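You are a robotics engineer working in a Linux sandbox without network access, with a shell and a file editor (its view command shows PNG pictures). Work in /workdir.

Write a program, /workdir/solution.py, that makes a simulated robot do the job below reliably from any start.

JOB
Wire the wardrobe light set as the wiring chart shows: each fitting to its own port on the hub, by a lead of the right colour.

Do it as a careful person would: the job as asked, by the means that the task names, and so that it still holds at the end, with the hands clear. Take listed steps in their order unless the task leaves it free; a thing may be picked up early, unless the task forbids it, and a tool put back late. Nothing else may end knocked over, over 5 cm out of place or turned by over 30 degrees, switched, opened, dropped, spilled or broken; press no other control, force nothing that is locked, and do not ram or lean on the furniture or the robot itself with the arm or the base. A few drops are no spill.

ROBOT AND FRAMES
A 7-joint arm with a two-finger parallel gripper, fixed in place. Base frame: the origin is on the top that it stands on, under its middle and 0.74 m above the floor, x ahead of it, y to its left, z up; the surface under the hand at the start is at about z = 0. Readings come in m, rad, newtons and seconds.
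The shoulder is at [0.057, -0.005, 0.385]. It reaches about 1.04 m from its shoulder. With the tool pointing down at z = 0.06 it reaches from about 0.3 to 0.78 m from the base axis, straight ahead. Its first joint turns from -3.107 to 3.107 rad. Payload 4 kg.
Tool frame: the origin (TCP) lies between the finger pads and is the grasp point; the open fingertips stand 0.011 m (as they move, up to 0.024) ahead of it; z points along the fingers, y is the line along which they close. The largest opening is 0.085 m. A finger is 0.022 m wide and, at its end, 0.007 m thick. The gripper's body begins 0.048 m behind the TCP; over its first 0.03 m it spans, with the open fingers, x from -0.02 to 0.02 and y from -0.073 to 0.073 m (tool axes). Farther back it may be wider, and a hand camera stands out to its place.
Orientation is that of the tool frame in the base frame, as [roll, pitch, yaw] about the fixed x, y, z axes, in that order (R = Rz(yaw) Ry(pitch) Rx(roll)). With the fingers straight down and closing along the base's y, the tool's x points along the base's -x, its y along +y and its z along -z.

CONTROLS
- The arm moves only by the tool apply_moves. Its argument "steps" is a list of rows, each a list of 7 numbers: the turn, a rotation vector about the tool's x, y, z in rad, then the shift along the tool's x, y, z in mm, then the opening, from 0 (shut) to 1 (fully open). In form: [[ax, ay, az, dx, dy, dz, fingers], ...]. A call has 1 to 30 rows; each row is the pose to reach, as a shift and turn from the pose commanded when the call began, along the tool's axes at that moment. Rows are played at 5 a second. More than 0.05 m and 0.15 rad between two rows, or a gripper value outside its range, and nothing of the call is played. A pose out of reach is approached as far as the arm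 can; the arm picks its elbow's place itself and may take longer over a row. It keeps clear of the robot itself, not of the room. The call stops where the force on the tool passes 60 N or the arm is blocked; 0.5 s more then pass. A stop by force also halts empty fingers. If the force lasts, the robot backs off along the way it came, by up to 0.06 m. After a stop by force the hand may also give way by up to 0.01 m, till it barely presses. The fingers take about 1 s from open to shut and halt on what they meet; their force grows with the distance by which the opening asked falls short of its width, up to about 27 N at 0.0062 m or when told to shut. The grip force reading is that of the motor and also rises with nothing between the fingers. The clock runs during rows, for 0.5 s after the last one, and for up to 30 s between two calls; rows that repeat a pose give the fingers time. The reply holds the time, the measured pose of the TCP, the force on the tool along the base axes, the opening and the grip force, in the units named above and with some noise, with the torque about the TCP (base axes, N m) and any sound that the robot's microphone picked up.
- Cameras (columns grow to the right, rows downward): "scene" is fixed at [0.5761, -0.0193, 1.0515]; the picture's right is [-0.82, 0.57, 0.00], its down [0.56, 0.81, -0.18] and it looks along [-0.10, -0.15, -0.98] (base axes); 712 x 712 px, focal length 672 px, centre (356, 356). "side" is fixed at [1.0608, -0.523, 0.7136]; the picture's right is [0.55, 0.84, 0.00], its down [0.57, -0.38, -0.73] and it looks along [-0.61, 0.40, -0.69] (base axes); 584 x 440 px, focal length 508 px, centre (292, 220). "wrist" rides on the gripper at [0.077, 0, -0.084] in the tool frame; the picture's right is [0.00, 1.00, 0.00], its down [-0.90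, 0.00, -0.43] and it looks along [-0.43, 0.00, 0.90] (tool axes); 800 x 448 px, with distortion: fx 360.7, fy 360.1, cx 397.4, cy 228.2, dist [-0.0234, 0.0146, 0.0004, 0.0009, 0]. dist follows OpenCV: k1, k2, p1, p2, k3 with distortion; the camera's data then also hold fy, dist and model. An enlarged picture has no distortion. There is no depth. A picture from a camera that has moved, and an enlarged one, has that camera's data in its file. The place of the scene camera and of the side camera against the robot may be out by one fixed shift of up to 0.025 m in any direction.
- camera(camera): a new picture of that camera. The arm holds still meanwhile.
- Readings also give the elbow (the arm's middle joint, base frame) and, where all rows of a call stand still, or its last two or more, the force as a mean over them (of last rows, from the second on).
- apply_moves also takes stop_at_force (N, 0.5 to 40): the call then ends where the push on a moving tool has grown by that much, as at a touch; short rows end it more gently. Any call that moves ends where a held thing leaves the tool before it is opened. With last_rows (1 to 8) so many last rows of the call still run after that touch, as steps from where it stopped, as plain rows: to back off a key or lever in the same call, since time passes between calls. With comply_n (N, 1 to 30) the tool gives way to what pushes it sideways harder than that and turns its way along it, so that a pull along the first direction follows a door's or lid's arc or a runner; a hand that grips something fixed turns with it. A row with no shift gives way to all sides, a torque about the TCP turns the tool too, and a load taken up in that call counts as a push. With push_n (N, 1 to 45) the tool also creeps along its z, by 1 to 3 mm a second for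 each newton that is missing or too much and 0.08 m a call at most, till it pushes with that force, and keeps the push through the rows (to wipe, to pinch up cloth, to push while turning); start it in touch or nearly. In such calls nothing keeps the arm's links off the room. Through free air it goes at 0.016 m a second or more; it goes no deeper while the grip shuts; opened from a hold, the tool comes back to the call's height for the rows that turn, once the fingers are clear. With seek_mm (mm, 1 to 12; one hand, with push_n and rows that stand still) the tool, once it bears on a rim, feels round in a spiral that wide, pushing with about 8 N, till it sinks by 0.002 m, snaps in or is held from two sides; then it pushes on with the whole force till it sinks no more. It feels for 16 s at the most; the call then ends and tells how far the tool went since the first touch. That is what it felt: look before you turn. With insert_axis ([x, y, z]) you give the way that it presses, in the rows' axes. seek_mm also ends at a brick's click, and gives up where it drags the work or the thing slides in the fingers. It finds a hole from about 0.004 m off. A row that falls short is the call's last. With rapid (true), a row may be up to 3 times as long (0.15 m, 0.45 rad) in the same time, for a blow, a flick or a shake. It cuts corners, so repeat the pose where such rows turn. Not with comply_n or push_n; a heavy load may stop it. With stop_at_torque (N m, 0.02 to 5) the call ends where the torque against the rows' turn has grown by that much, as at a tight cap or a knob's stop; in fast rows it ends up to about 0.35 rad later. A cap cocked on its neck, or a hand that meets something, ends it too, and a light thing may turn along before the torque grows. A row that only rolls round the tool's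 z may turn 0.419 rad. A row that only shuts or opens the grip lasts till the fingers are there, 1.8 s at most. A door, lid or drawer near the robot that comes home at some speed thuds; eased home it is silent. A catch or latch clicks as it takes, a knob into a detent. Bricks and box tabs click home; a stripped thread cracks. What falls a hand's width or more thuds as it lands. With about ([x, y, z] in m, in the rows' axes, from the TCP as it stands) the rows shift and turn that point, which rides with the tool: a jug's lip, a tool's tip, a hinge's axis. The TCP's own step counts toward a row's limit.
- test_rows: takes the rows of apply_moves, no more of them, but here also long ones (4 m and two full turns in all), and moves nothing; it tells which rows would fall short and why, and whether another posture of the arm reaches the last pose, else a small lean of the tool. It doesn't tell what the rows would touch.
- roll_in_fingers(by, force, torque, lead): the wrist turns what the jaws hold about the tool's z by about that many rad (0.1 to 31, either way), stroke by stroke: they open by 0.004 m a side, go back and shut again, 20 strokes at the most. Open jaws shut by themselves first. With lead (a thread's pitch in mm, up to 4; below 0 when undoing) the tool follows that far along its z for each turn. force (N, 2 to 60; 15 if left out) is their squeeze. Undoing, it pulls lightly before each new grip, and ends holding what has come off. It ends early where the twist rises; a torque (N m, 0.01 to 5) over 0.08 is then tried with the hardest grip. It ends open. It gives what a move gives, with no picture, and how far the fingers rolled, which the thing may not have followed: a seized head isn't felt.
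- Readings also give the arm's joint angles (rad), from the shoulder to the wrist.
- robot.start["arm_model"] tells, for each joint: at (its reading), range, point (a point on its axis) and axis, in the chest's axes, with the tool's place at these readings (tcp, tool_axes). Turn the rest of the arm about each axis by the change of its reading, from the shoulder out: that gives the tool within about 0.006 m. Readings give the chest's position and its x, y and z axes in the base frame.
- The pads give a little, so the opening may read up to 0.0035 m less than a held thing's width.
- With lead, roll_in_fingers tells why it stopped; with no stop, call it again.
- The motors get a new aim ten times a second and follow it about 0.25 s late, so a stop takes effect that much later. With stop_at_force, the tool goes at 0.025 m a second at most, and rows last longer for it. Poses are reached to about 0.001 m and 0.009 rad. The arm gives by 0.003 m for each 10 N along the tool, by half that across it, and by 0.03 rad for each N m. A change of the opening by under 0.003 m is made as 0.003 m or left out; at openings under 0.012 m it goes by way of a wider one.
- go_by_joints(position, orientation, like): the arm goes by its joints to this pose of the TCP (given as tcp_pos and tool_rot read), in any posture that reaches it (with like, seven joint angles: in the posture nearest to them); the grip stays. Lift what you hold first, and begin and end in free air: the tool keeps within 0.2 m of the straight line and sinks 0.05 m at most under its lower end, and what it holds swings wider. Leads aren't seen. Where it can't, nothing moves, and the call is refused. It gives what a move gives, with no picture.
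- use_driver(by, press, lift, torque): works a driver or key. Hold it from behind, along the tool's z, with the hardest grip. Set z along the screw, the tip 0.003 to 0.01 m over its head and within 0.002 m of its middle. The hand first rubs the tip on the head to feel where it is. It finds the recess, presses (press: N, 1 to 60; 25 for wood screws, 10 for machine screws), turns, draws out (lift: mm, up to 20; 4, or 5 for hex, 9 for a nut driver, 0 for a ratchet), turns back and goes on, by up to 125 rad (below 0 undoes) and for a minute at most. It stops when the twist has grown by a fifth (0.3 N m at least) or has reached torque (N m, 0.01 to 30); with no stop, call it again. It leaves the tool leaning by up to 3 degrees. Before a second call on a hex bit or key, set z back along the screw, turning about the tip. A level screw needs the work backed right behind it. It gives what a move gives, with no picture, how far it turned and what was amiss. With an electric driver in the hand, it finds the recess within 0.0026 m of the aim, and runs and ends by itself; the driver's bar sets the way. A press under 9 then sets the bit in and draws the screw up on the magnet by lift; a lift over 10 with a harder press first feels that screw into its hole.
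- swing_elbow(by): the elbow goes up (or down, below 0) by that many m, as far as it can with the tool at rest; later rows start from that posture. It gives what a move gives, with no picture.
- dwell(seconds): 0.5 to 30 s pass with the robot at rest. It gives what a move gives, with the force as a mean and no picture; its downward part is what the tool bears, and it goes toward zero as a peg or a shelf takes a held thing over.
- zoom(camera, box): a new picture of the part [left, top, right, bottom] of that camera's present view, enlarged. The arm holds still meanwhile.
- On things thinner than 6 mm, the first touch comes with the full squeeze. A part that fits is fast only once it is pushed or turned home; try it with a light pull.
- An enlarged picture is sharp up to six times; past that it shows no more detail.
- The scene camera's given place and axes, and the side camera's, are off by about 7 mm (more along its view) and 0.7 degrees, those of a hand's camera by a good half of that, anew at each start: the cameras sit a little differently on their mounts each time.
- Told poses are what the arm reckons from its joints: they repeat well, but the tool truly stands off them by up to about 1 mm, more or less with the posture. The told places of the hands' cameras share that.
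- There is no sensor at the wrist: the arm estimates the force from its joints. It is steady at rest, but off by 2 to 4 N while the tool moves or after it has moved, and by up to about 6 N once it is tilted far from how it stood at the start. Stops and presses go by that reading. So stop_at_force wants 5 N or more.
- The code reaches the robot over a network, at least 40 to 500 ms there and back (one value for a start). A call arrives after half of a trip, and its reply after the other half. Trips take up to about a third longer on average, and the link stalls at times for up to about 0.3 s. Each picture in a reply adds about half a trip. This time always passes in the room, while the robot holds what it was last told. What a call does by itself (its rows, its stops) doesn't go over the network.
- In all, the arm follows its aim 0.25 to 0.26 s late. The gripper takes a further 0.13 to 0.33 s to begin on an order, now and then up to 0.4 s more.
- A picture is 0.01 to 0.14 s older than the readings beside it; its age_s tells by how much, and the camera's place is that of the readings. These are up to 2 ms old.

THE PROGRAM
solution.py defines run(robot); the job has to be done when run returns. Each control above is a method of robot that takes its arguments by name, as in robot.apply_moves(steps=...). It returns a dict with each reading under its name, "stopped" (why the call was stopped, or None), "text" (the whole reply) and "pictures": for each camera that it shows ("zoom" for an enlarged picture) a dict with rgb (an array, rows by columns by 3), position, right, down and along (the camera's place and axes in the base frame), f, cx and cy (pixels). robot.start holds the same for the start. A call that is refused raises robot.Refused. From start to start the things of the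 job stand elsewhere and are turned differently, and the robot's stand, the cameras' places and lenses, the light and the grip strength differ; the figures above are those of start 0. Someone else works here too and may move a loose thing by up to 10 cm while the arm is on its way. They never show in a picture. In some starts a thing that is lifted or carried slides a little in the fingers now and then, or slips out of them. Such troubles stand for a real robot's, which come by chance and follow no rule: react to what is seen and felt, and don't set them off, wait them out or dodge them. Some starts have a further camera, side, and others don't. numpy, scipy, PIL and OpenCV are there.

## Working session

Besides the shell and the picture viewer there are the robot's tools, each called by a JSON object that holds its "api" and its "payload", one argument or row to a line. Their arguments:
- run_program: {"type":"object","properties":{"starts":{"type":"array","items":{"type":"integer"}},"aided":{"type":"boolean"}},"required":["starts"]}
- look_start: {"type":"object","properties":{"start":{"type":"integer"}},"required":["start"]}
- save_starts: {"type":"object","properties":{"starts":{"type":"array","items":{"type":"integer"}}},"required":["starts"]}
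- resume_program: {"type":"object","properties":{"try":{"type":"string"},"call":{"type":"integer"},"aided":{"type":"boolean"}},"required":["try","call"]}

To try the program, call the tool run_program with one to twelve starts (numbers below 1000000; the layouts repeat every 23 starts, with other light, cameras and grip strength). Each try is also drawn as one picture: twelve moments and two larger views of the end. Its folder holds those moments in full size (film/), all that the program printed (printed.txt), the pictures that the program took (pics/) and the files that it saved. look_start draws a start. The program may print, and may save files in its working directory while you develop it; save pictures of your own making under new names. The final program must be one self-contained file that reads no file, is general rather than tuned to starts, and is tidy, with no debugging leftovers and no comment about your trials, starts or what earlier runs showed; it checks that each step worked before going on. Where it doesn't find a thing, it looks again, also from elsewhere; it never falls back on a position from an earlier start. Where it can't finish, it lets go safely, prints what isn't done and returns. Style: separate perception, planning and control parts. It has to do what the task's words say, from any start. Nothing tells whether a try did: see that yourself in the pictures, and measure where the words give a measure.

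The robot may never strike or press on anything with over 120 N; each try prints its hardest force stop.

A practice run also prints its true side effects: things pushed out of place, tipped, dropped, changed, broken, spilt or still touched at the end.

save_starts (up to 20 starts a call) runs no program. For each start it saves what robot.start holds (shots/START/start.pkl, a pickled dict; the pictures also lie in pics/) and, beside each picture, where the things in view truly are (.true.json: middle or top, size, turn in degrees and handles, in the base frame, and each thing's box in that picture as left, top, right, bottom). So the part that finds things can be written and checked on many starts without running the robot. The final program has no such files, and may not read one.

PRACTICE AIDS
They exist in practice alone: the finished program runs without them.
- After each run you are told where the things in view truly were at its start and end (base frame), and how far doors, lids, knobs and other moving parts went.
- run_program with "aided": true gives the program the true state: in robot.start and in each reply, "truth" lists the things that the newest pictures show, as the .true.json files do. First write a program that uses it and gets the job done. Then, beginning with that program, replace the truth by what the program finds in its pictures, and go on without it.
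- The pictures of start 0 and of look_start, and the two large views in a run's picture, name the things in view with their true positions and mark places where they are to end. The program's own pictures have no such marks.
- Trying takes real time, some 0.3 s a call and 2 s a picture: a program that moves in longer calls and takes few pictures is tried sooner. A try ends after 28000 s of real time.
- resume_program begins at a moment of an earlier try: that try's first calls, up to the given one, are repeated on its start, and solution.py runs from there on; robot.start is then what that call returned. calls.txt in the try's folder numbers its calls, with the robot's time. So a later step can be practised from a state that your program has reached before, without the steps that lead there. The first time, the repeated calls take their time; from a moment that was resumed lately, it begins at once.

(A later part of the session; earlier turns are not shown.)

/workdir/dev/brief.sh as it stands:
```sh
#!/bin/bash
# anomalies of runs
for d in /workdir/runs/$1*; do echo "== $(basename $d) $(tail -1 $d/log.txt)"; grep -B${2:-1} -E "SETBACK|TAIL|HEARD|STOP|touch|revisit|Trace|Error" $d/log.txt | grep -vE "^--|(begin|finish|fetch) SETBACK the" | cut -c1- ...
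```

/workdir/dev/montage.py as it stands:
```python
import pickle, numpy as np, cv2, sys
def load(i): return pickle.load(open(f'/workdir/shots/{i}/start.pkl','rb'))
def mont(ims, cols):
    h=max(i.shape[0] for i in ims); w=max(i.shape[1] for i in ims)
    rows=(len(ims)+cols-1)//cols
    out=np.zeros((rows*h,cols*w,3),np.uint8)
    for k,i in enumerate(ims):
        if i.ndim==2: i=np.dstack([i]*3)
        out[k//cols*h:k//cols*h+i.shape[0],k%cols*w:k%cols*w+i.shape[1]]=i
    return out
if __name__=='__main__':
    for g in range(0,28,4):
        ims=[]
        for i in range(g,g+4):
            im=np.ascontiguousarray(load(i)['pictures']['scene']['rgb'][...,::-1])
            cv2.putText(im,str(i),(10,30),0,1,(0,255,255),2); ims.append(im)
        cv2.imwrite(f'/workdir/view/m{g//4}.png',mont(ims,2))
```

```bash
cd /workdir/dev/src; cat 80_skills.py 90_job.py
```

```text
# ----------------------------------------------------------------------------
# Control: looking round
# ----------------------------------------------------------------------------

class Scout:
    """Carries the hand's camera about to find the kit, to read the chart and to survey the table."""

    SHARP = 0.4

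    def __init__(self, arm, eye):
        self.arm, self.eye = arm, eye
        self.kit = self.chart = self.views = None

    def know(self, kit, chart):
        self.kit, self.chart = kit, chart
        self.arm.paths.room = Room(kit, chart)
        self.views = Viewpoints(self.arm.paths, kit, self.eye.mount, self.eye.lens)

    def go_to_view(self, places, normal, merit, unlike=(), least=0.0):
        plans = self.views.plans(places, normal, merit, unlike)
        return self.arm.approach([plan for plan in plans if plan.choice > least]) is not None

    def overview(self):
        return Picture(self.arm.call("camera", camera="scene")["pictures"]["scene"])

    def overviews(self):
        """Pictures in which the kit may show: first the fixed camera's, then the hand's from high up."""
        yield self.overview()
        for angle in (0.0, -0.8, 0.8, -1.5, 1.4):
            place = at_height(self.arm.paths.chain.shoulder + 0.42 * heading(angle), Paths.HIGH)
            if self.arm.approach([Plan([Pose(place, hand_rot(heading(angle + spin)))]) for spin in (-1, 1)]):
                yield self.overview()
                yield self.eye.whole()

    def find_kit(self):
        for picture in self.overviews():
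            kit, score = locate_kit([picture])
            if score > 0.45 and self.measure_kit(kit):
                return
        raise Setback("the kit was not found")

    def measure_kit(self, kit):
        """Look at the ports from several sides to learn exactly where the kit is and how the camera sits."""
        self.know(kit, None)
        sightings, poses = [], []
        while len(sightings) < 5 and len(poses) < 3 + 2 * len(sightings):
            enough = 0.6 if sightings else 0.25
            if not self.go_to_view(kit.outer(PORTS), -kit.rot[:, 1], lambda sharp: np.minimum(sharp, enough).sum(1), poses):
                return False
            poses.append(self.arm.pose)
            picture = self.eye.whole()
            guess = kit if sightings else locate_kit([picture], kit)[0]
            ports, pixels = port_sightings(picture, guess, 12 * MM)
            if len(ports) >= 6:
                found, error, misfit = calibrate(sightings + [(picture, ports, pixels)], guess)
                if misfit < 0.4:
                    kit, self.eye.error = found, error
                    sightings.append((picture, ports, pixels))
        self.know(kit, None)
        return len(sightings) == 5

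    def read_wiring(self):
        """Find the chart and read its wires, from one side after another until they are certain."""
        def merit(sharp):
            return np.minimum(sharp, 0.6).mean(1) * (sharp > 0.15).mean(1) ** 6

        drawing = at_height(lattice(np.linspace(-0.2, 0.2, 9), [0.11, 0.18, 0.25]).reshape(-1, 2), 0)
        poses = []
        for _ in range(8):
            chart = self.chart or chart_frame(self.kit)
            self.go_to_view(chart.outer(drawing), chart.rot[:, 2], merit, poses)
            poses.append(self.arm.pose)
            for take_picture in (self.eye.whole, self.overview):
                picture = take_picture()
                chart, score = locate_chart(picture, self.kit)
                wires = read_chart(picture, chart)
                if wires or score > 0.6:
                    self.know(self.kit, self.chart if self.chart and picture.gap is None else chart)
                if wires:
                    return wires
        raise Setback("the chart could not be read")

    def table_places(self, margin=0.0):
        """Places where nothing stands, on the part of the table where leads usually lie or within a margin of it."""
        spans = (np.arange(low - margin, high + margin, 0.04) for low, high in WORK_AREA.T[:2])
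        places = self.kit.outer(at_height(lattice(*spans).reshape(-1, 2), 0))
        return places[self.arm.paths.room.distance(places + 0.02 * UP) > 0.01]

    def survey(self, table, places, unlike=()):
        """Add views to the map until it shows the places sharply, as far as they can be seen; returns the poses."""
        def gain(sharp):
            shown = table.sample(places, table.quality) * Eye.HALF
            return np.maximum(np.minimum(sharp, self.SHARP) - shown, 0).mean(1) / self.SHARP

        poses = []
        while len(poses) < 6 and self.go_to_view(places, UP, gain, list(unlike) + poses, 0.02 * bool(table.cameras)):
            poses.append(self.arm.pose)
            for picture in self.eye.halves():
                table.add(picture, self.arm.paths.room.screens)
        if not table.cameras:
            raise Setback("the table could not be seen")
        return poses

    def doubtful_ports(self, plugged):
        """Look down on the plugged ports; returns those whose plugs were not seen to be home."""
        doubtful, poses, inward = set(plugged), [], self.kit.rot[:, 1]
        mouths = self.kit.outer(PORTS)
        seats = mouths - SEATED * inward
        while doubtful and len(poses) < 4 and self.go_to_view(seats[list(doubtful)], UP, lambda sharp: np.minimum(sharp, 1).sum(1), poses):
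            poses.append(self.arm.pose)
            for port in [port for port in doubtful if self.eye.looks_down_on(seats[port])]:
                plug = measure_plugged(self.eye.close_up(seats[port], 0.03), self.kit, mouths[port], plugged[port], ["body"])
                if plug and seat_gap(plug, mouths[port]) < HOME:
                    doubtful.remove(port)
        return doubtful


# ----------------------------------------------------------------------------
# Control: handling leads
# ----------------------------------------------------------------------------

class Fitter:
    """Takes leads up, puts their plugs into ports and presses them home."""

    def __init__(self, arm, eye, carries):
        self.arm, self.eye, self.carries = arm, eye, carries
        self.kit, self.inward = carries.kit, carries.inward
        self.held, self.plugged, self.home = None, {}, set()

    def measure(self, hold, second_view):
        """From the first close view of a hold: the hold as that view and the second show it."""
        pictures = [self.eye.close_up(hold.piece.centre, 0.045)]
        self.arm.move(self.arm.paths.sweep(self.arm.pose, second_view))
        pictures.append(self.eye.close_up(hold.piece.centre, 0.045))
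        found = measure_piece(pictures, hold.piece)
        if found is None:
            raise Setback("the lead is not where it was seen")
        return replace(hold, piece=found[0], clutter=found[1])

    def take(self, piece, taking):
        """Follow a plan to just over a piece, go down and shut the fingers on it."""
        arm, hover, grasp = self.arm, taking.path[-1], taking.choice
        arm.opening = PLUG_GAP if piece.is_plug else CORD_GAP
        arm.move(taking.path)
        arm.settle(hover)
        arm.follow(line(hover, grasp, 0.005), stop_at_force=10)
        if (grasp.pos - arm.pose.pos) @ grasp.rot[:, 2] > 2.2 * MM:
            raise Setback("the fingers met something on the way down")
        arm.set_gap(0.0)
        if not 2 * piece.radius - 1.5 * MM < arm.gap < 2 * piece.radius + MM:
            raise Setback(f"the fingers shut to {arm.gap / MM:.1f} mm")
        held = in_tool(piece, arm.pose)
        self.held = replace(held, centre=held.centre * [1, 0, 1], axis=unit(held.axis * [1, 0, 1]))
        if norm(self.kit.outer(PORTS) - piece.at(PIN_TIP)).min() < 0.012:
            arm.move(line(arm.pose, arm.pose.shifted(-0.014 * self.inward), 0.004))

    def release(self):
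        """Open the fingers a little and draw them off along their length."""
        self.arm.set_gap(PLUG_GAP)
        self.held = None
        self.arm.follow(line(self.arm.pose, backed_off(self.arm.pose, 0.03), 0.015))

    def line_up(self, port, roll):
        """Before a port: measure the held plug and the hole, and bring them into line; returns the hole's place."""
        for _ in range(4):
            picture = self.eye.close_up(self.arm.pose.outer(self.held.at(0.006)), 0.034)
            held = measure_held_plug(picture, self.arm.pose, self.held)
            if held is None:
                raise Setback("the plug has shifted in the fingers")
            self.held, mouth = held, self.carries.mouth(port)
            hole = find_port(picture, self.kit, port, 3.5 * MM)
            if hole is not None:
                ray = unit(hole - picture.camera.pos)
                mouth = hole + ((mouth - hole) @ ray) * ray
            seat = self.carries.seat(mouth, held, roll)
            before = seat.shifted(-Carries.STAND_OFF * self.inward)
            if self.arm.paths.best(self.arm.joints, [Plan(line(self.arm.pose, seat.shifted(-CATCH * self.inward)))]) is None:
                raise Setback("the plug sits too badly in the fingers")
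            if norm(before.pos - self.arm.pose.pos) < 4 * MM:
                return mouth
            self.arm.settle(before)
        raise Setback("the plug could not be lined up")

    def loaded(self, pose, mouth, force):
        """The aim at which the tool, held up at a pose, pushes into a port with a force."""
        shift, swing = self.arm.paths.chain.give(self.arm.joints, force * self.inward, np.cross(mouth - pose.pos, force * self.inward))
        return Pose(pose.pos + shift, turn(swing) @ pose.rot)

    def wiggle(self, pose, mouth, radius, forces):
        """Push toward a pose while circling twice, so that the pin slips off the hole's rim."""
        shares = np.linspace(0, 1, 17)[1:]
        circle = heading(4 * np.pi * shares)[:, [0, 2, 1]] @ self.kit.rot.T
        offsets = radius * np.minimum(1, 4 * np.minimum(shares, 1 - shares))[:, None] * circle
        aims = [self.loaded(pose.shifted(offset), mouth, force) for offset, force in zip(offsets, np.linspace(*forces, 16))]
        return self.arm.follow(line(self.arm.aim, aims[0], 0.003) + aims[1:], pressing=True)

    def plug_in_port(self, mouth, colour, parts):
        return measure_plugged(self.eye.close_up(mouth - SEATED * self.inward, 0.03), self.kit, mouth, colour, parts)

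    def straightened(self, plug, mouth):
        """The tool's pose, turned about a port's mouth so that the plug that it holds there points straight in."""
        swing = turn(np.cross(plug.axis, self.inward))
        pose = Pose(mouth + swing @ (self.arm.pose.pos - mouth), swing @ self.arm.pose.rot)
        return pose if self.arm.paths.best(self.arm.joints, [Plan(line(self.arm.pose, pose))]) else replace(pose, rot=self.arm.pose.rot)

    def press(self, start, mouth, forces, travel):
        """Push straight in, ever harder, till the plug snaps home or the fingers have gone too far."""
        arm, trim, gone = self.arm, np.zeros(3), 0.0
        for force in forces:
            if "snap" in arm.heard or gone > travel:
                break
            if arm.follow(line(arm.aim, self.loaded(start.shifted(gone * self.inward + trim), mouth, force), 0.002), pressing=True):
                break
            gone = (arm.pose.pos - start.pos) @ self.inward
            trim += 0.8 * (start.pos + gone * self.inward - arm.pose.pos)
        arm.follow(line(arm.aim, arm.pose, 0.008))

    def learn_from_touch(self, mouth):
        """With the pin against the face beside a hole: correct how far from the camera the held plug sits."""
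        tip = self.held.at(PIN_TIP)
        ray = unit(tip - self.eye.mount.pos)
        short = (mouth - self.arm.pose.outer(tip)) @ self.inward + 0.8 * MM
        self.held = replace(self.held, centre=self.held.centre + np.clip(short / (self.arm.pose.rot @ ray @ self.inward), -0.003, 0.003) * ray)

    def insert(self, port, roll):
        """Put the held plug into a port, press it home and let go."""
        arm, colour = self.arm, self.held.colour
        arm.heard.discard("snap")
        for radius in MM * np.array([1.3, 1.8, 2.2, 2.8]):
            mouth = self.line_up(port, roll)
            caught = self.carries.seat(mouth, self.held, roll).shifted(-CATCH * self.inward)
            arm.settle(caught.shifted(-7.5 * MM * self.inward))
            if not self.wiggle(caught, mouth, radius, (1, 8)):
                plug, short = self.plug_in_port(mouth, colour, []), (caught.pos - arm.pose.pos) @ self.inward
                if "snap" in arm.heard or (seat_gap(plug, mouth) - CATCH if plug else short) < 1.3 * MM and short < 4 * MM:
                    self.plugged[port] = colour
                    self.press(self.straightened(plug, mouth) if plug else arm.pose, mouth, (12, 16, 20, 24, 28), 7 * MM)
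                    self.release()
                    return self.secure(port, mouth, roll)
                self.learn_from_touch(mouth)
            arm.move(line(arm.aim, caught.shifted((CATCH - Carries.STAND_OFF) * self.inward), 0.005))
        raise Setback("the pin did not go into the port")

    def press_by_tail(self, plug, mouth, roll):
        """Take a plug that stands out of its seat by the tail and push on its shoulder, where the fingers cannot slide."""
        arm, plans = self.arm, []
        arm.heard.discard("snap")
        for lean in Carries.PLUG_PITCHES:
            rot = hand_rot(plug.axis, lean, roll)
            against = Pose(plug.at(-BODY_HALF - FINGER_HALF / np.cos(lean)) - (FINGERTIP - 7 * MM) * rot[:, 2], rot)
            behind = against.shifted(-2 * MM * plug.axis)
            plans.append(Plan(line(arm.pose, backed_off(behind, 0.02)), [behind, against], 3 * abs(lean)))
        plan = arm.carry_out(plans)
        arm.settle(plan.path[-1])
        if arm.follow(line(plan.path[-1], plan.onward[0], 0.005), stop_at_force=10):
            raise Setback("the fingers met something beside the plug")
        arm.set_gap(0.0)
        if not self.wiggle(self.straightened(plug, mouth).shifted(2 * MM * self.inward), mouth, 0.8 * MM, (2, 12)):
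            self.press(arm.pose, mouth, (16, 20, 24, 28, 32, 36), CATCH + 6 * MM, snaps)
        self.release()

    def secure(self, port, mouth, roll):
        """With the hand over a port: see whether its plug is home, and press it home if not."""
        for presses_left in (3, 2, 1, 0):
            if "snap" in self.arm.heard:
                self.home.add(port)
            picture = self.eye.close_up(mouth - SEATED * self.inward, 0.03)
            plug = measure_plugged(picture, self.kit, mouth, self.plugged[port], ["body"])
            if plug is None:
                if find_port(picture, self.kit, port, 3.5 * MM) is not None:
                    self.home.discard(port)
                    del self.plugged[port]
            elif seat_gap(plug, mouth) < (NEARLY_HOME if port in self.home or presses_left < 2 else HOME):
                self.home.add(port)
            else:
                self.home.discard(port)
            if plug is None or port in self.home or not presses_left:
                break
            self.press_by_tail(plug, mouth, roll)
        self.arm.heard.discard("snap")
        if port not in self.home:
            raise Setback(f"the plug is not home in {PORT_NAMES[port]}")

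# ----------------------------------------------------------------------------
# The job
# ----------------------------------------------------------------------------

class Job:
    """Wires one plug after another, looking at the table afresh before each."""

    def __init__(self, arm, eye, scout, wires):
        self.arm, self.scout, self.kit, self.wires = arm, scout, scout.kit, wires
        self.carries = Carries(arm.paths, self.kit, wires)
        self.fitter = Fitter(arm, eye, self.carries)
        self.tries, self.failures, self.fruitless_views = Counter(), [], []
        self.doubtful, self.inspected = set(), False
        self.scene = self.earlier = self.hold = self.anchor = self.expected = None

    def open_ports(self, wire):
        return [port for port in (wire.hub, wire.fitting) if port not in self.fitter.plugged]

    def unfinished(self):
        return [wire for wire in self.wires if not {wire.hub, wire.fitting} <= self.fitter.home]

    def due_steps(self):
        """The steps that are due, the most urgent first, each with the number of tries that it may take."""
        if "pop" in self.arm.heard:
            yield 6, (self.inspect,)
        for port in sorted(self.fitter.plugged.keys() - (self.fitter.home - self.doubtful)):
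            yield 3, (self.revisit, port)
        for wire in self.wires:
            if len(self.open_ports(wire)) == 1:
                yield 14, (self.finish, wire)
        # The cords of the fittings behind the hub arch over its ports, so those come last.
        for behind_hub in (False, True):
            wires = tuple(wire for wire in self.wires if len(self.open_ports(wire)) == 2
                          and behind_hub == (abs(PORTS[wire.fitting, 0]) < HUB_BOX[1, 0]))
            if wires:
                yield 14, (self.begin, wires)
        if not self.inspected:
            yield 8, (self.inspect,)

    def work(self):
        while step := next((step for limit, step in self.due_steps() if self.tries[step] < limit), None):
            self.tries[step] += 1
            self.hold = None
            self.arm.paths.room = Room(self.kit, self.scout.chart, self.fitter.plugged)
            try:
                step[0](*step[1:])
            except Setback as setback:
                print(f"Setback: {setback}.")
                self.recover()

    def begin(self, wires):
        """Plug a lead into the hub for one of the wires, or else move a lead that hinders this."""
        self.anchor, options = None, []
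        for self.scene in self.scenes([self.scout.table_places(), self.scout.table_places(0.13)], COLOURS):
            options = first_end_options(self.scene, wires, self.wires, max(12 - 1.5 * self.tries[self.begin, wires], 1))
            if any(hold.piece.is_plug for _, _, hold in options):
                break
        self.earlier = self.scene
        self.advance(options)

    def finish(self, wire):
        """Plug in the free end of a wire's lead, or else lay that end where its plug can be taken."""
        self.anchor, holds = wire.hub + wire.fitting - self.open_ports(wire)[0], []
        mouth, places = self.carries.mouth(self.anchor), self.scout.table_places(0.13)
        areas = [places[norm(places - mouth) < LEAD_LENGTH + 0.04]]
        if self.expected is not None:
            areas.insert(0, places[norm(places[:, None] - np.linspace(mouth, self.expected, 9)).min(1) < 0.09])
        for self.scene in self.scenes(areas, [wire.colour]):
            holds = free_end_holds(self.scene, self.earlier, self.anchor, self.expected)
            if any(hold.piece.is_plug for hold in holds):
                break
        self.advance([(8 * hold.ahead, wire, hold) for hold in holds])

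    def scenes(self, areas, colours):
        """What shows after surveying each area in turn; views that all proved fruitless are not taken again."""
        table, unlike, poses = TableMap(self.kit), self.fruitless_views, []
        self.fruitless_views = []
        for places in areas:
            poses += self.scout.survey(table, places, unlike)
            yield Scene(table, colours, self.fitter.plugged)
        self.fruitless_views = unlike + poses

    def failures_near(self, hold):
        return sum(norm(place - hold.piece.centre) < 0.015 for place in self.failures)

    def reluctance(self, option):
        """The cost of an option: clear plugs near the hub come first, cords and holds that have failed last."""
        cost, _, hold = option
        by_cord = 0 if hold.piece.is_plug else 3 + 0.2 * self.carries.awkwardness(hold.piece.centre)
        return cost + 40 * hold.clutter + norm(hold.piece.centre - self.kit.pos) + 2 * self.failures_near(hold) + by_cord

    def carries_for(self, wire, hold):
        """The function that plans where a lead goes once it is held so."""
        room, (port, *later) = self.scene.room_without(hold.cord), self.open_ports(wire)
        if not hold.piece.is_plug:
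            return partial(self.carries.parkings, ahead=hold.ahead, scene=self.scene, room=room, anchor=self.anchor)
        if later:
            return partial(self.carries.loose_carries, port=port, landings=self.carries.landings(room, port, later[0]))
        return partial(self.carries.tethered_carries, port=port, anchor=self.anchor)

    def advance(self, options):
        """Take the best hold within reach; plug a plug in, lay a cord down elsewhere."""
        self.inspected, beyond_reach = False, []
        for _, wire, hold in sorted(options, key=self.reluctance):
            if hold.piece.is_plug or all(norm(hold.piece.centre - place) > 0.03 for place in beyond_reach):
                carries = self.carries_for(wire, hold)
                if self.fetch(hold, carries):
                    break
                beyond_reach.append(hold.piece.centre)
        else:
            raise Setback("no lead that is needed can be reached")
        self.expected = None
        carry = self.arm.carry_out(carries(self.arm.pose, self.fitter.held))
        if hold.piece.is_plug:
            roll, self.expected = carry.choice
            self.fitter.insert(self.open_ports(wire)[0], roll)
        else:
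            self.expected = carry.choice
            self.fitter.release()

    def fetch(self, hold, carries):
        """Look closely at a hold and take it; False where the arm could not carry it from there."""
        seen = hold
        for _ in range(3):
            viewing = self.arm.approach(self.carries.viewings(seen.piece, carries))
            if viewing is None:
                break
            self.hold = hold
            seen = self.fitter.measure(seen, viewing.choice)
            if seen.clutter > hold.clutter + 0.035 and not self.failures_near(hold):
                raise Setback("something lies where the fingers would go")
            taking = self.arm.paths.best(self.arm.joints, self.carries.takings(self.arm.pose, seen.piece, carries))
            if taking:
                self.fitter.take(seen.piece, taking)
                return True
        return False

    def inspect(self):
        self.doubtful, self.inspected = self.scout.doubtful_ports(self.fitter.plugged), True
        if "pop" in self.arm.heard:
            self.arm.heard.remove("pop")
            self.fitter.home -= self.doubtful

    def revisit(self, port):
        """Look closely at a plug that may not be home, and press it if need be."""
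        self.doubtful.discard(port)
        self.arm.paths.room = Room(self.kit, self.scout.chart, self.fitter.plugged.keys() - {port})
        plan = self.arm.approach(self.carries.revisits(port))
        if plan is None:
            raise Setback(f"{PORT_NAMES[port]} cannot be reached")
        self.fitter.secure(port, self.carries.mouth(port), plan.choice)

    def recover(self):
        """Lay down what is still held, open the fingers and lift the hand clear."""
        if self.hold:
            self.failures.append(self.hold.piece.centre)
        for step in (self.lay_down, self.fitter.release, partial(self.arm.rise, 0.22)):
            try:
                step()
            except Setback as setback:
                print(f"Setback while letting go: {setback}.")

    def lay_down(self):
        arm, held = self.arm, self.fitter.held
        if held and arm.gap > 2 * MM:
            parkings = self.carries.parkings(arm.pose, held, self.hold.ahead, self.scene, self.scene.room_without(self.hold.cord), self.anchor)
            lowerings = [replace(plan, cost=plan.cost + 30) for plan in self.carries.lowerings(arm.pose, self.anchor)]
            self.expected = arm.carry_out(parkings + lowerings).choice


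def run(robot):
    arm = Arm(robot)
    eye = Eye(arm, robot.start)
    scout = Scout(arm, eye)
    try:
        arm.rise(Paths.HIGH)
        arm.set_gap(PLUG_GAP)
        scout.find_kit()
        job = Job(arm, eye, scout, scout.read_wiring())
    except Setback as setback:
        print(f"Not done: nothing is wired, as {setback}.")
        return
    try:
        job.work()
    finally:
        job.recover()
        print("\n".join(f"Not done: {wire}." for wire in job.unfinished()) or "Done: every fitting is wired to its port.")
```

```bash
cd /workdir/dev; cat rec.py tail.py lib.py ed.py maps.py
```

```text
class _Rec:
    def __init__(s, robot):
        import pickle
        s._r = robot; s.start = robot.start; s.Refused = robot.Refused; s._f = open('rec.pkl', 'wb'); s._n = 0; s.calls = 0
        s._dump('start', {}, robot.start)

    def _dump(s, name, k, r):
        import pickle
        r = dict(r); r['pictures'] = {c: {a: b for a, b in p.items() if a != 'rgb'} for c, p in r.get('pictures', {}).items()}
        pickle.dump((name, k, r), s._f); s._f.flush()

    def __getattr__(s, name):
        def f(**k):
            r = getattr(s._r, name)(**k); s.calls += 1; s._dump(name, k, r); return r
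        return f


# ---- dev only ----
def _instrument(robot):
    import sys, time, pickle, traceback
    log = open('log.txt', 'w', buffering=1); t0 = time.time(); G = globals(); np.set_printoptions(precision=4, suppress=True, linewidth=200)
    dump = open('dump.pkl', 'wb')
    def say(*a): print(f'[{robot.calls} {time.time()-t0:.0f}s]', *a, file=log)
    def keep(name, **k): pickle.dump((name, robot.calls, k), dump); dump.flush()
    def P(p): return None if p is None else (p.colour, p.centre, p.axis, p.is_plug)
    def wrap(owner, name, after):
        f = owner[name] if isinstance(owner, dict) else getattr(owner, name)
        def g(*a, **k):
            try: r = f(*a, **k)
            except Setback as e: say(name, 'SETBACK', e); raise
            try: after(r, *a, **k)
            except Exception: say(traceback.format_exc())
            return r
        owner.__setitem__(name, g) if isinstance(owner, dict) else setattr(owner, name, g)
    def scene(r, s, table, colour, ports):
        ports = dict(ports)
        im = np.uint8(np.clip(table.layers @ np.array([[255, 40, 40], [60, 90, 255], [255, 255, 255], [20, 70, 30]]) + 35 * (table.quality > 0)[..., None], 0, 255) * (0.5 + 0.5 * s.top[..., None]))
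        for i, c in enumerate(s.loose + list(s.seated.values())):
            cv2.polylines(im, [np.int32(table.cells(c.points)) + (2 if i % 2 else -2)], False, (255, 255, 0) if c.far_plug else (255, 0, 255), 1)
            a, b = np.int32(table.cells(c.plug.at(np.array([0, .04])))); cv2.arrowedLine(im, tuple(map(int, a)), tuple(map(int, b)), (0, 255, 255), 2)
        cv2.imwrite(f'map_{robot.calls:04d}.jpg', im[::-1, :, ::-1])
        keep('scene', colour=colour, ports=ports, n=len(table.cameras))
        say('scene', len(table.cameras) // 2, *['%s%d,%d:%d%s%s' % (c.plug.colour[0], *np.int32(1000 * table.kit.inner(c.plug.centre)[:2]), len(c.points) * 4, '' if c.far_plug else '?', 'x%.1f' % s.crossings(c) if s.crossings(c) > .3 else '') for c in s.loose])
    wrap(Scene, '__init__', scene)
    wrap(G, 'calibrate', lambda r, s, k: (say('calib', len(s), len(s[-1][1]), r[0].pos, r[1] * 1000, '%.2f' % r[2]), keep('calib', kit=(r[0].pos, r[0].rot), error=r[1])))
    wrap(G, 'locate_kit', lambda r, *a: say('kit', r[0].pos, '%.2f' % r[1]))
    wrap(G, 'locate_chart', lambda r, p, k: (say('chart', k.inner(r[0].pos), '%.2f' % r[1]), keep('chart', chart=(r[0].pos, r[0].rot))))
    wrap(G, 'read_chart', lambda r, *a: say('read', r and ' '.join(f'{w.hub}{w.colour[0]}' for w in r)))
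    wrap(G, 'measure_piece', lambda r, p, e: (keep('piece', expected=P(e), got=r and P(r[0])), say('piece', e.colour, e.is_plug, r and ('%s moved %s axis %s clutter %.2f' % (r[0].centre, np.round((r[0].centre - e.centre) * 1000, 1), r[0].axis, r[1])))))
    wrap(G, 'measure_held_plug', lambda r, p, t, h: (keep('held', tool=(t.pos, t.rot), held=P(h), got=P(r)), say('held', np.round(h.centre * 1000, 1), '%.3f' % pitch_of(h), '->', r and '%s %.3f' % (np.round(r.centre * 1000, 1), pitch_of(r)))))
    wrap(G, 'measure_plugged', lambda r, p, k, m, c, parts: (keep('gap', mouth=m, colour=c, parts=parts), say('gap', parts, r and '%.1f %s' % (seat_gap(r, m) * 1000, np.round(r.axis @ k.rot, 3)[::2]))))
    wrap(Fitter, 'line_up', lambda r, s, port, roll: say('line_up', PORT_NAMES[port], 'roll %.2f' % roll, 'hole', np.round((s.kit.inner(r) - PORTS[port]) * 1000, 1)))
    wrap(Fitter, 'take', lambda r, s, *a: say('took', 'pitch %.2f' % pitch_of(s.held), 'gap', s.arm.gap, np.round(s.held.centre * 1000, 1), 'z', s.arm.pose.pos[2], s.arm.force, 'cost %.1f' % a[1].cost))
    wrap(Fitter, 'learn_from_touch', lambda r, s, *a: say('touch', np.round(s.held.centre * 1000, 1)))
    wrap(Fitter, 'press_by_tail', lambda r, s, *a: say('TAIL'))
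    wrap(Arm, 'call', lambda r, s, *a, **k: [say('HEARD', h) for h in re.findall('heard: (.*)', r['text']) if h.strip() != 'snap'] + [say('STOP', r['stopped'][:90], s.force) for _ in [0] if r.get('stopped')])
    wrap(Fitter, 'wiggle', lambda r, s, pose, *a: say('wiggle', r, np.round((s.arm.pose.pos - pose.pos) @ s.kit.rot * 1000, 1), 'F', np.round(s.arm.force @ s.kit.rot, 1)))
    press = Fitter.press
    def pressed(s, *a, **k):
        p0 = s.arm.pose; f = Arm.follow; out = []
        def follow(arm, *b, **c):
            r = f(arm, *b, **c); out.append('%s F%s s%d%s' % (np.round((arm.pose.pos - p0.pos) @ s.kit.rot * 1000, 1).tolist(), np.int32(np.round(arm.force @ s.kit.rot)).tolist(), 'snap' in arm.heard, ' ' + r if r else '')); return r
        Arm.follow = follow
        try: return press(s, *a, **k)
        finally: Arm.follow = f; say('press', s.arm.gap, ' | '.join(out))
    Fitter.press = pressed
    wrap(Arm, 'change_posture', lambda r, s, p, q: say('posture', r, np.round(q, 2)))
    for name in ('begin', 'finish', 'inspect', 'revisit'): wrap(Job, name, lambda r, s, *a, name=name: say('DID', name, sorted(s.fitter.home), s.doubtful or ''))
    wrap(Job, 'fetch', lambda r, s, h, c: r or say('unreachable', h.piece.colour, h.piece.is_plug, np.int32(1000 * s.kit.inner(h.piece.centre)), c.keywords.get('port')))
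    recover = Job.recover
    def limited(s):
        recover(s); s.n = getattr(s, 'n', 0) + 1
        if s.n >= 10: s.due_steps = lambda: []
    Job.recover = limited
    return say


_run = run


def run(robot):
    import traceback
    robot = _Rec(robot); say = _instrument(robot)
    try: _run(robot)
    except Exception: say(traceback.format_exc()); print(traceback.format_exc()[-900:])
    say('END')
import glob
exec(''.join(open(f).read() for f in sorted(glob.glob('/workdir/dev/src/*.py'))))
from util import *; from montage import load,mont
import time
np.set_printoptions(precision=3,suppress=True,linewidth=170)
class Run:
    def __init__(s,name):
        s.name=name; s.L=loadrec(name); s.D=loaddump(name); c=[k for n,i,k in s.D if n=='calib'][-1]; s.kit=Pose(*c['kit']); s.error=c['error']
    def of(s,name): return [(i,k) for n,i,k in s.D if n==name]
    def state(s,i):
        while 'tcp_pos' not in s.L[i][2]: i-=1
        return s.L[i][2]
    def pose(s,i):
        r=s.state(i); return Pose(np.array(r['tcp_pos']),Rotation.from_euler('xyz',r['tool_rot']).as_matrix())
    def pic(s,i): return Picture(withrgb(dict(list(s.L[i][2]['pictures'].values())[0])),s.state(i)['finger_gap']).remount(s.error)
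    def lastpics(s,i,n): return [s.pic(j) for j in [j for j in range(1,i+1) if s.L[j][2]['pictures']][-n:]]
def outlined(p,centre,axis,parts,im=None,col=(255,255,0)):
    im=np.uint8(p.rgb).copy() if im is None else im
    for u,v in p.project(plug_outline(centre,axis,p.camera.pos,parts)[0]): cv2.circle(im,(int(round(u)),int(round(v))),1,col,-1)
    return im

def rig(R):
    paths=Paths(Chain(R.L[0][2])); ch=R.of('chart')[-1][1]['chart']; paths.room=Room(R.kit,Pose(*ch)); return paths,Carries(paths,R.kit,WIRES)
def why(paths,joints,path):
    j=np.array([joints]); lo=np.full(4,9.)
    for row,p in enumerate(path):
        m=j
        for s in (.5,1,1):
            c,e=paths.chain.step(m,p.pos[None],p.rot[None]); m=m+s*c
        b,f=paths.room.clearances(p.pos[None],p.rot[None]); a=paths.room.arm_clearance(paths.chain.forward(m)[2])
        v=dict(err=0.02-e[0],jump=.6-np.abs(m-j).max(),margin=paths.chain.margin(m)[0]-.02,body=b[0],arm=a[0],fing=f[0],wrist=abs(m[0,5])-.05)
        j=m; bad=[k for k in v if v[k]<0]; lo=np.minimum(lo,[v['margin'],min(v['body'],v['arm']),v['fing'],v['wrist']])
        if bad: return f'row {row}/{len(path)} {bad} q={np.round(m[0],2)} pos={p.pos}'
    return f'ok {lo}'
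WIRES=[Wire(h,6+i,c) for i,(h,c) in enumerate(zip((1,3,0,5,2,4),('blue','white','red','white','blue','white')))]
import re
def sub(f,old,new):
    p='/workdir/dev/'+(f if '.' in f else 'src/'+f+'.py'); s=open(p).read(); assert s.count(old)==1,(f,s.count(old),old[:60]); open(p,'w').write(s.replace(old,new))
def between(f,a,b,new):
    p='/workdir/dev/'+(f if '.' in f else 'src/'+f+'.py'); s=open(p).read(); assert s.count(a)==1,(f,s.count(a),a); i=s.index(a); j=len(s) if b is None else s.index(b,i+1); open(p,'w').write(s[:i]+new+s[j:])
import sys,glob,cv2,numpy as np
from montage import mont
d=glob.glob('/workdir/runs/'+sys.argv[1])[0]; ims=[]
for n in sys.argv[2:]:
    im=cv2.resize(cv2.imread(f'{d}/map_{int(n):04d}.jpg')[100:800,100:1340],None,fx=.55,fy=.55,interpolation=cv2.INTER_AREA); cv2.putText(im,n,(5,20),0,.7,(0,255,255),2); ims.append(im)
cv2.imwrite('/workdir/view/m.png',mont(ims,min(2,len(ims))))
```

```bash
cd /workdir/dev; ./brief.sh 015 1 190
```

```text
== 015_start10 [625 1359s] END
[272 568s] unreachable blue False [-438   48    1] None
[272 568s] begin SETBACK no lead that is needed can be reached
[291 611s] unreachable blue False [-439   47    1] None
[291 611s] begin SETBACK no lead that is needed can be reached
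[306 650s] unreachable blue False [-438   48    1] None
[306 650s] begin SETBACK no lead that is needed can be reached
[324 696s] unreachable blue False [-435   60    1] None
[324 696s] begin SETBACK no lead that is needed can be reached
[338 727s] unreachable blue False [-438   49    1] None
[338 727s] begin SETBACK no lead that is needed can be reached
[354 762s] unreachable blue False [-438   48    1] None
[354 762s] begin SETBACK no lead that is needed can be reached
== 015_start11 [670 1452s] END
[143 342s] piece blue False [0.2024 0.208  0.0018] moved [0. 0. 0.] axis [ 0.983  -0.1835  0.    ] clutter 0.00
[150 349s] take SETBACK the fingers shut to 1.9 mm
[270 612s] scene 2 w-270,-5:132? w113,-199:364 w-309,17:108?
[271 616s] call SETBACK go_by_joints was refused: it found no way there; nothing moved
[271 616s] posture False [ 0.15  0.56 -1.93  1.78  0.52  1.58 -0.74]
[271 616s] call SETBACK go_by_joints was refused: it found no way there; nothing moved
[364 828s] gap [] 5.0 [0.008 0.016]
[364 828s] touch [-1.7 -0.4 16.7]
[500 1115s] piece white False [0.1528 0.7166 0.0028] moved [ 0.3 -0.4  1. ] axis [-0.9582  0.2861  0.    ] clutter 0.00
[507 1121s] take SETBACK the fingers shut to 1.9 mm
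[609 1340s] took pitch 0.01 gap 0.003 [ 0.7 -0.  21.4] z 0.0835 [-0.9 -0.2  0.5] cost 2.1
[610 1351s] STOP stopped in row 18: the held thing left the tool; the commanded pose is now the measured on [-0.2  1.   0.2]
== 015_start14 [593 1430s] END
[556 1362s] gap [] 4.7 [ 0.007 -0.008]
[556 1362s] touch [-0.7  0.5 18.1]
[564 1382s] gap [] 4.8 [0.004 0.024]
[564 1382s] touch [ 1.   0.5 15.7]
== 015_start15 [647 1366s] END
[452 1007s] scene 3 w-140,-203:364
[452 1007s] finish SETBACK no lead that is needed can be reached
[468 1043s] scene 4 w-140,-203:356
[468 1043s] finish SETBACK no lead that is needed can be reached
[492 1094s] scene 7 w-137,-203:344
[492 1094s] finish SETBACK no lead that is needed can be reached
[500 1106s] scene 2 w-141,-202:372
[508 1120s] call SETBACK go_by_joints was refused: it found no way there; nothing moved
[512 1130s] scene 5 w-141,-202:368
[512 1130s] finish SETBACK no lead that is needed can be reached
[537 1177s] scene 7 w-141,-203:360
[537 1177s] finish SETBACK no lead that is needed can be reached
[565 1230s] piece white False [ 0.2836 -0.1273  0.0458] moved [-6.  -0.4 44. ] axis [ 0.8321 -0.1147  0.5427] clutter 0.00
[572 1237s] take SETBACK the fingers shut to 1.9 mm
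[593 1274s] unreachable white False [ -24 -195    1] None
[593 1274s] finish SETBACK no lead that is needed can be reached
[608 1299s] scene 4 w-142,-204:360
[608 1299s] finish SETBACK no lead that is needed can be reached
[623 1327s] scene 4 w-140,-202:360
[623 1327s] finish SETBACK no lead that is needed can be reached
[645 1364s] scene 6 w-140,-203:336
[645 1364s] finish SETBACK no lead that is needed can be reached
== 015_start16 [654 1589s] END
[255 630s] piece red False [0.1845 0.2267 0.0018] moved [0.4 0.8 0. ] axis [ 0.8635 -0.5043  0.    ] clutter 0.00
[261 636s] STOP stopped in row 4: the force on the tool changed by as much as was asked; the commanded pos [-0.9 -0.1 -0.5]
[306 761s] gap [] 4.8 [0.006 0.09 ]
[306 761s] touch [-3.  -0.4 18.3]
[314 784s] gap [] 5.6 [0.017 0.18 ]
[314 784s] touch [-1.  -0.4 16.2]
[322 807s] gap [] 5.5 [0.013 0.103]
[322 807s] touch [-0.2 -0.7 12.9]
[330 830s] gap [] 5.6 [-0.002 -0.111]
[330 830s] touch [-0.4 -1.2  9. ]
== 015_start17 [565 1249s] END
[56 156s] DID begin [4] 
[62 166s] Traceback (most recent call last):
[290 627s] piece blue False [0.281  0.7204 0.0018] moved [-0.3  0.1  0. ] axis [0.4238 0.9057 0.    ] clutter 0.00
[297 637s] take SETBACK the fingers shut to 1.9 mm
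== 015_start2 [638 1311s] END
[107 257s] gap [] 5.0 [-0.005 -0.003]
[107 257s] touch [-1.3  0.  18.4]
[179 381s] took pitch -0.00 gap 0.0023 [-0.1 -0.  21. ] z 0.0263 [-0.6 -0.2  2.2] cost 1.8
[180 386s] STOP stopped in row 6: the force on the tool passed its limit at 64 N (the readings are from af [-2.1  0.5  1.4]
[377 823s] DID finish [2, 3, 4, 7, 10, 11] 
[418 915s] piece blue False [0.7867 0.2796 0.0018] moved [-0.2  0.3  0. ] axis [-0.8776 -0.4793  0.    ] clutter 0.00
[425 925s] take SETBACK the fingers shut to 2.1 mm
[445 964s] piece blue False [0.8105 0.1641 0.0018] moved [0.5 0.4 0. ] axis [ 0.6273 -0.7787  0.    ] clutter 0.00
[452 971s] take SETBACK the fingers shut to 1.6 mm
[479 1027s] piece blue False [0.7922 0.1884 0.0033] moved [-1.7  0.1  1.5] axis [ 0.6037 -0.7972  0.    ] clutter 0.00
[486 1033s] take SETBACK the fingers shut to 1.6 mm
[511 1087s] piece blue False [0.7888 0.1935 0.0018] moved [-0.2 -0.2  0. ] axis [ 0.5917 -0.8062  0.    ] clutter 0.00
[518 1094s] take SETBACK the fingers shut to 1.6 mm
[544 1145s] unreachable blue False [-308   58    1] None
[544 1145s] begin SETBACK no lead that is needed can be reached
[563 1183s] piece blue False [0.7897 0.1931 0.0018] moved [-0.5 -0.3  0. ] axis [ 0.6077 -0.7942  0.    ] clutter 0.00
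[570 1192s] take SETBACK the fingers shut to 1.6 mm
[595 1245s] piece blue False [0.8209 0.1521 0.0028] moved [0.3 1.1 1. ] axis [-0.6416  0.7671  0.    ] clutter 0.00
[602 1251s] take SETBACK the fingers shut to 2.1 mm
[627 1298s] piece blue False [0.8105 0.1637 0.0018] moved [0.5 0.4 0. ] axis [ 0.6116 -0.7911  0.    ] clutter 0.00
[634 1306s] take SETBACK the fingers shut to 1.6 mm
== 015_start4 [579 1221s] END
[45 136s] took pitch 0.12 gap 0.0108 [-4.2  0.  19.8] z 0.0265 [ 0.1 -0.8  2.4] cost 4.6
[71 191s] piece red False [0.2847 0.1905 0.0038] moved [ 0.8 -0.5  2. ] axis [-0.7674 -0.634  -0.0961] clutter 0.00
[78 198s] take SETBACK the fingers shut to 0.3 mm
== 015_start6 [684 1430s] END
[111 257s] piece blue True [0.2989 0.001  0.0069] moved [1.4 2.  1.4] axis [-0.5382 -0.8427 -0.0164] clutter 0.00
[112 262s] call SETBACK go_by_joints was refused: it found no way there; nothing moved
[112 262s] posture False [-1.64 -0.53 -1.1   1.83 -0.25  1.57  1.61]
[112 262s] call SETBACK go_by_joints was refused: it found no way there; nothing moved
[324 694s] piece white False [ 0.8222 -0.2045  0.0033] moved [-0.8 -1.1  1.5] axis [ 0.998  -0.0639  0.    ] clutter 0.00
[329 700s] take SETBACK the fingers shut to 0.8 mm
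[377 805s] unreachable blue False [-386  -43    1] None
[377 805s] begin SETBACK no lead that is needed can be reached
[398 846s] piece blue False [ 0.8703 -0.3104  0.0018] moved [-0.2 -0.2  0. ] axis [ 0.7967 -0.6043  0.    ] clutter 0.00
[405 854s] take SETBACK the fingers shut to 1.9 mm
[428 907s] unreachable blue False [-328  -30    1] None
[428 907s] begin SETBACK no lead that is needed can be reached
== 015_start7 [649 1369s] END
[92 222s] DID begin [3] 
[98 233s] Traceback (most recent call last):
[172 380s] scene 1 b19,-282:296?
[173 383s] call SETBACK go_by_joints was refused: it found no way there; nothing moved
[223 477s] piece white False [0.1544 0.6369 0.0038] moved [0.8 0.9 2. ] axis [-0.8124  0.5831  0.    ] clutter 0.00
[230 484s] take SETBACK the fingers shut to 1.5 mm
[255 533s] piece white False [0.1676 0.6293 0.0038] moved [ 0.2 -0.   2. ] axis [-0.9868  0.1622  0.    ] clutter 0.00
[259 538s] take SETBACK the fingers shut to 2.0 mm
[285 596s] piece white False [0.1403 0.6488 0.0038] moved [ 1.6 -0.7  2. ] axis [-0.029   0.9955 -0.0898] clutter 0.00
[292 605s] take SETBACK the fingers shut to 0.8 mm
[318 660s] piece white False [0.1793 0.6173 0.0043] moved [0.3 0.6 2.5] axis [-1.     0.003  0.   ] clutter 0.00
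[323 665s] take SETBACK the fingers shut to 1.3 mm
== 015_start8 [500 1062s] END
[57 166s] DID begin [4] 
[60 172s] Traceback (most recent call last):
[186 421s] scene 5 r-89,-54:368x2.2 r-122,-25:368x1.9 b-374,105:372 b-415,121:368 b217,71:20? w-250,-27:364x1.1 w412,-10:356 w372,-29:360 w-287,-53:364x1.1
[186 430s] call SETBACK go_by_joints was refused: it found no way there; nothing moved
[186 430s] posture False [-1.58 -0.41 -1.36  1.72  2.74 -1.52 -0.99]
[186 431s] call SETBACK go_by_joints was refused: it found no way there; nothing moved
== 015_start9 [732 1508s] END
[293 576s] took pitch -0.25 gap 0.0025 [ 0.2 -0.  24.3] z 0.0658 [0.8 1.  0.8] cost 5.4
[294 581s] STOP stopped in row 7: the held thing left the tool; the commanded pose is now the measured one [ 1.9  0.6 -2.2]
[325 646s] took pitch 0.00 gap 0.0028 [-0.2  0.  21.1] z 0.0244 [1.2 1.8 1.1] cost 3.0
[326 652s] STOP stopped in row 8: the force on the tool passed its limit at 89 N (the readings are from af [  3.4  13.4 -20.7]
[418 845s] piece white False [0.1814 0.7139 0.0033] moved [ 0.1 -0.2  1.5] axis [ 0.4629 -0.8864  0.    ] clutter 0.00
[425 852s] take SETBACK the fingers shut to 2.0 mm
[730 1506s] gap ['body'] 1.4 [-0.021  0.027]
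[730 1506s] DID revisit [0, 1, 2, 3, 4, 5, 6, 7, 8, 9, 10, 11] 
```

```bash
cd /workdir/runs; grep -A12 -m1 Traceback 015_start8/log.txt; echo; awk -F'[][ ]' '$2>=160 && $2<=200' 015_start2/log.txt | cut -c1-260; echo; awk -F'[][ ]' '$2>=270 && $2<=345' 015_start9/log.txt | cut -c1-260; ls 015_start2 | head -40
```

```text
[60 172s] Traceback (most recent call last):
  File "solution.py", line 2109, in g
    try: after(r, *a, **k)
         ~~~~~^^^^^^^^^^^^
  File "solution.py", line 2121, in scene
    say('scene', len(table.cameras) // 2, *['%s%d,%d:%d%s%s' % (c.plug.colour[0], *np.int32(1000 * table.kit.inner(c.plug.centre)[:2]), len(c.points) * 4, '' if c.far_plug else '?', 'x%.1f' % s.crossings(c) if s.crossings(c) > .3 else '') for c in s.loose])
                                                                                                                                                                                                                  ~~~~~~~~~~~^^^
  File "solution.py", line 731, in crossings
    hidden = (self.leads_at(points) > 0.5) & (self.colour_at(points, cord.plug.colour) < 0.3)
              ~~~~~~~~~~~~~^^^^^^^^
  File "solution.py", line 738, in leads_at
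    return self.table.sample(places, self.leads)
           ~~~~~~~~~~~~~~~~~^^^^^^^^^^^^^^^^^^^^

[168 364s] scene 6 r-113,-71:368 r-157,-66:368 b-375,134:372 b-414,112:372 b132,20:268? w419,-42:360 w381,-65:360 w316,-153:360 w-267,-62:360 w274,-159:360 w-311,-73:360
[172 374s] piece blue False [0.4428 0.3381 0.0053] moved [ 0.4 -0.1  3.5] axis [-0.9271  0.3748  0.    ] clutter 0.00
[179 381s] took pitch -0.00 gap 0.0023 [-0.1 -0.  21. ] z 0.0263 [-0.6 -0.2  2.2] cost 1.8
[180 386s] STOP stopped in row 6: the force on the tool passed its limit at 64 N (the readings are from af [-2.1  0.5  1.4]
[180 386s] begin SETBACK the hand did not arrive (stopped in row 6: the force on the tool passed its limit at 64 N (the readings are from after the stop); the commanded pose is now the measured one)
[196 411s] scene 4 r-158,-66:368 r-114,-72:364 b-377,135:376 b-415,113:372 w419,-41:364 w316,-153:364 w380,-62:364 w-269,-62:360 w276,-159:364 w-312,-72:364
[196 412s] unreachable white True [-311  -72    5] 4
[196 412s] unreachable white True [-268  -62    5] 4
[200 418s] piece white True [0.109  0.3051 0.0065] moved [-0.6  2.4  1. ] axis [ 0.4944 -0.8691  0.014 ] clutter 0.00

[284 563s] scene 5 r7,-317:364 r27,-231:368 b-350,148:376 b-306,146:376 b-27,-26:332? w-293,58:364 w359,154:356 w395,181:356 w-248,54:368
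[288 570s] piece blue False [0.2482 0.2994 0.0428] moved [ 4.3 -5.1 41. ] axis [-0.8389  0.0952 -0.5359] clutter 0.00
[293 576s] took pitch -0.25 gap 0.0025 [ 0.2 -0.  24.3] z 0.0658 [0.8 1.  0.8] cost 5.4
[294 581s] STOP stopped in row 7: the held thing left the tool; the commanded pose is now the measured one [ 1.9  0.6 -2.2]
[294 581s] begin SETBACK the hand did not arrive (stopped in row 7: the held thing left the tool; the commanded pose is now the measured one)
[313 622s] scene 5 r7,-317:364 r26,-232:364 b-305,141:368 b-348,142:364 b-27,-25:272? w-291,53:360 w392,180:356 w357,153:356 w-247,50:356
[318 635s] piece blue False [0.2409 0.3243 0.0033] moved [ 0.7 -0.6  1.5] axis [0.4936 0.8697 0.    ] clutter 0.00
[325 646s] took pitch 0.00 gap 0.0028 [-0.2  0.  21.1] z 0.0244 [1.2 1.8 1.1] cost 3.0
[326 652s] STOP stopped in row 8: the force on the tool passed its limit at 89 N (the readings are from af [  3.4  13.4 -20.7]
[326 652s] begin SETBACK the hand did not arrive (stopped in row 8: the force on the tool passed its limit at 89 N (the readings are from after the stop); the commanded pose is now the measured one)
calls.txt
dump.pkl
film
film.png
log.txt
map_0053.jpg
map_0086.jpg
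map_0125.jpg
map_0168.jpg
map_0196.jpg
map_0226.jpg
map_0271.jpg
map_0305.jpg
map_0333.jpg
map_0350.jpg
map_0414.jpg
map_0441.jpg
map_0474.jpg
map_0507.jpg
map_0540.jpg
map_0559.jpg
map_0591.jpg
map_0623.jpg
pics
printed.txt
rec.pkl
solution.py
```

```bash
cd /workdir/dev; ls ../runs/015_start9 | grep map | tr '\n' ' '; python - <<'E'
import cv2,numpy as np
a=cv2.imread('/workdir/runs/015_start2/map_0168.jpg')[120:700,250:1200]
b=cv2.imread('/workdir/runs/015_start9/map_0313.jpg')[120:700,250:1200]
cv2.imwrite('/workdir/view/m.png',np.vstack([a,b]))
E
```

```text
map_0063.jpg map_0099.jpg map_0135.jpg map_0181.jpg map_0211.jpg map_0253.jpg map_0284.jpg map_0313.jpg map_0347.jpg map_0375.jpg map_0413.jpg map_0444.jpg map_0475.jpg map_0509.jpg map_0539.jpg map_0579.jpg map_0611.jpg map_0654.jpg map_0682.jpg 
```

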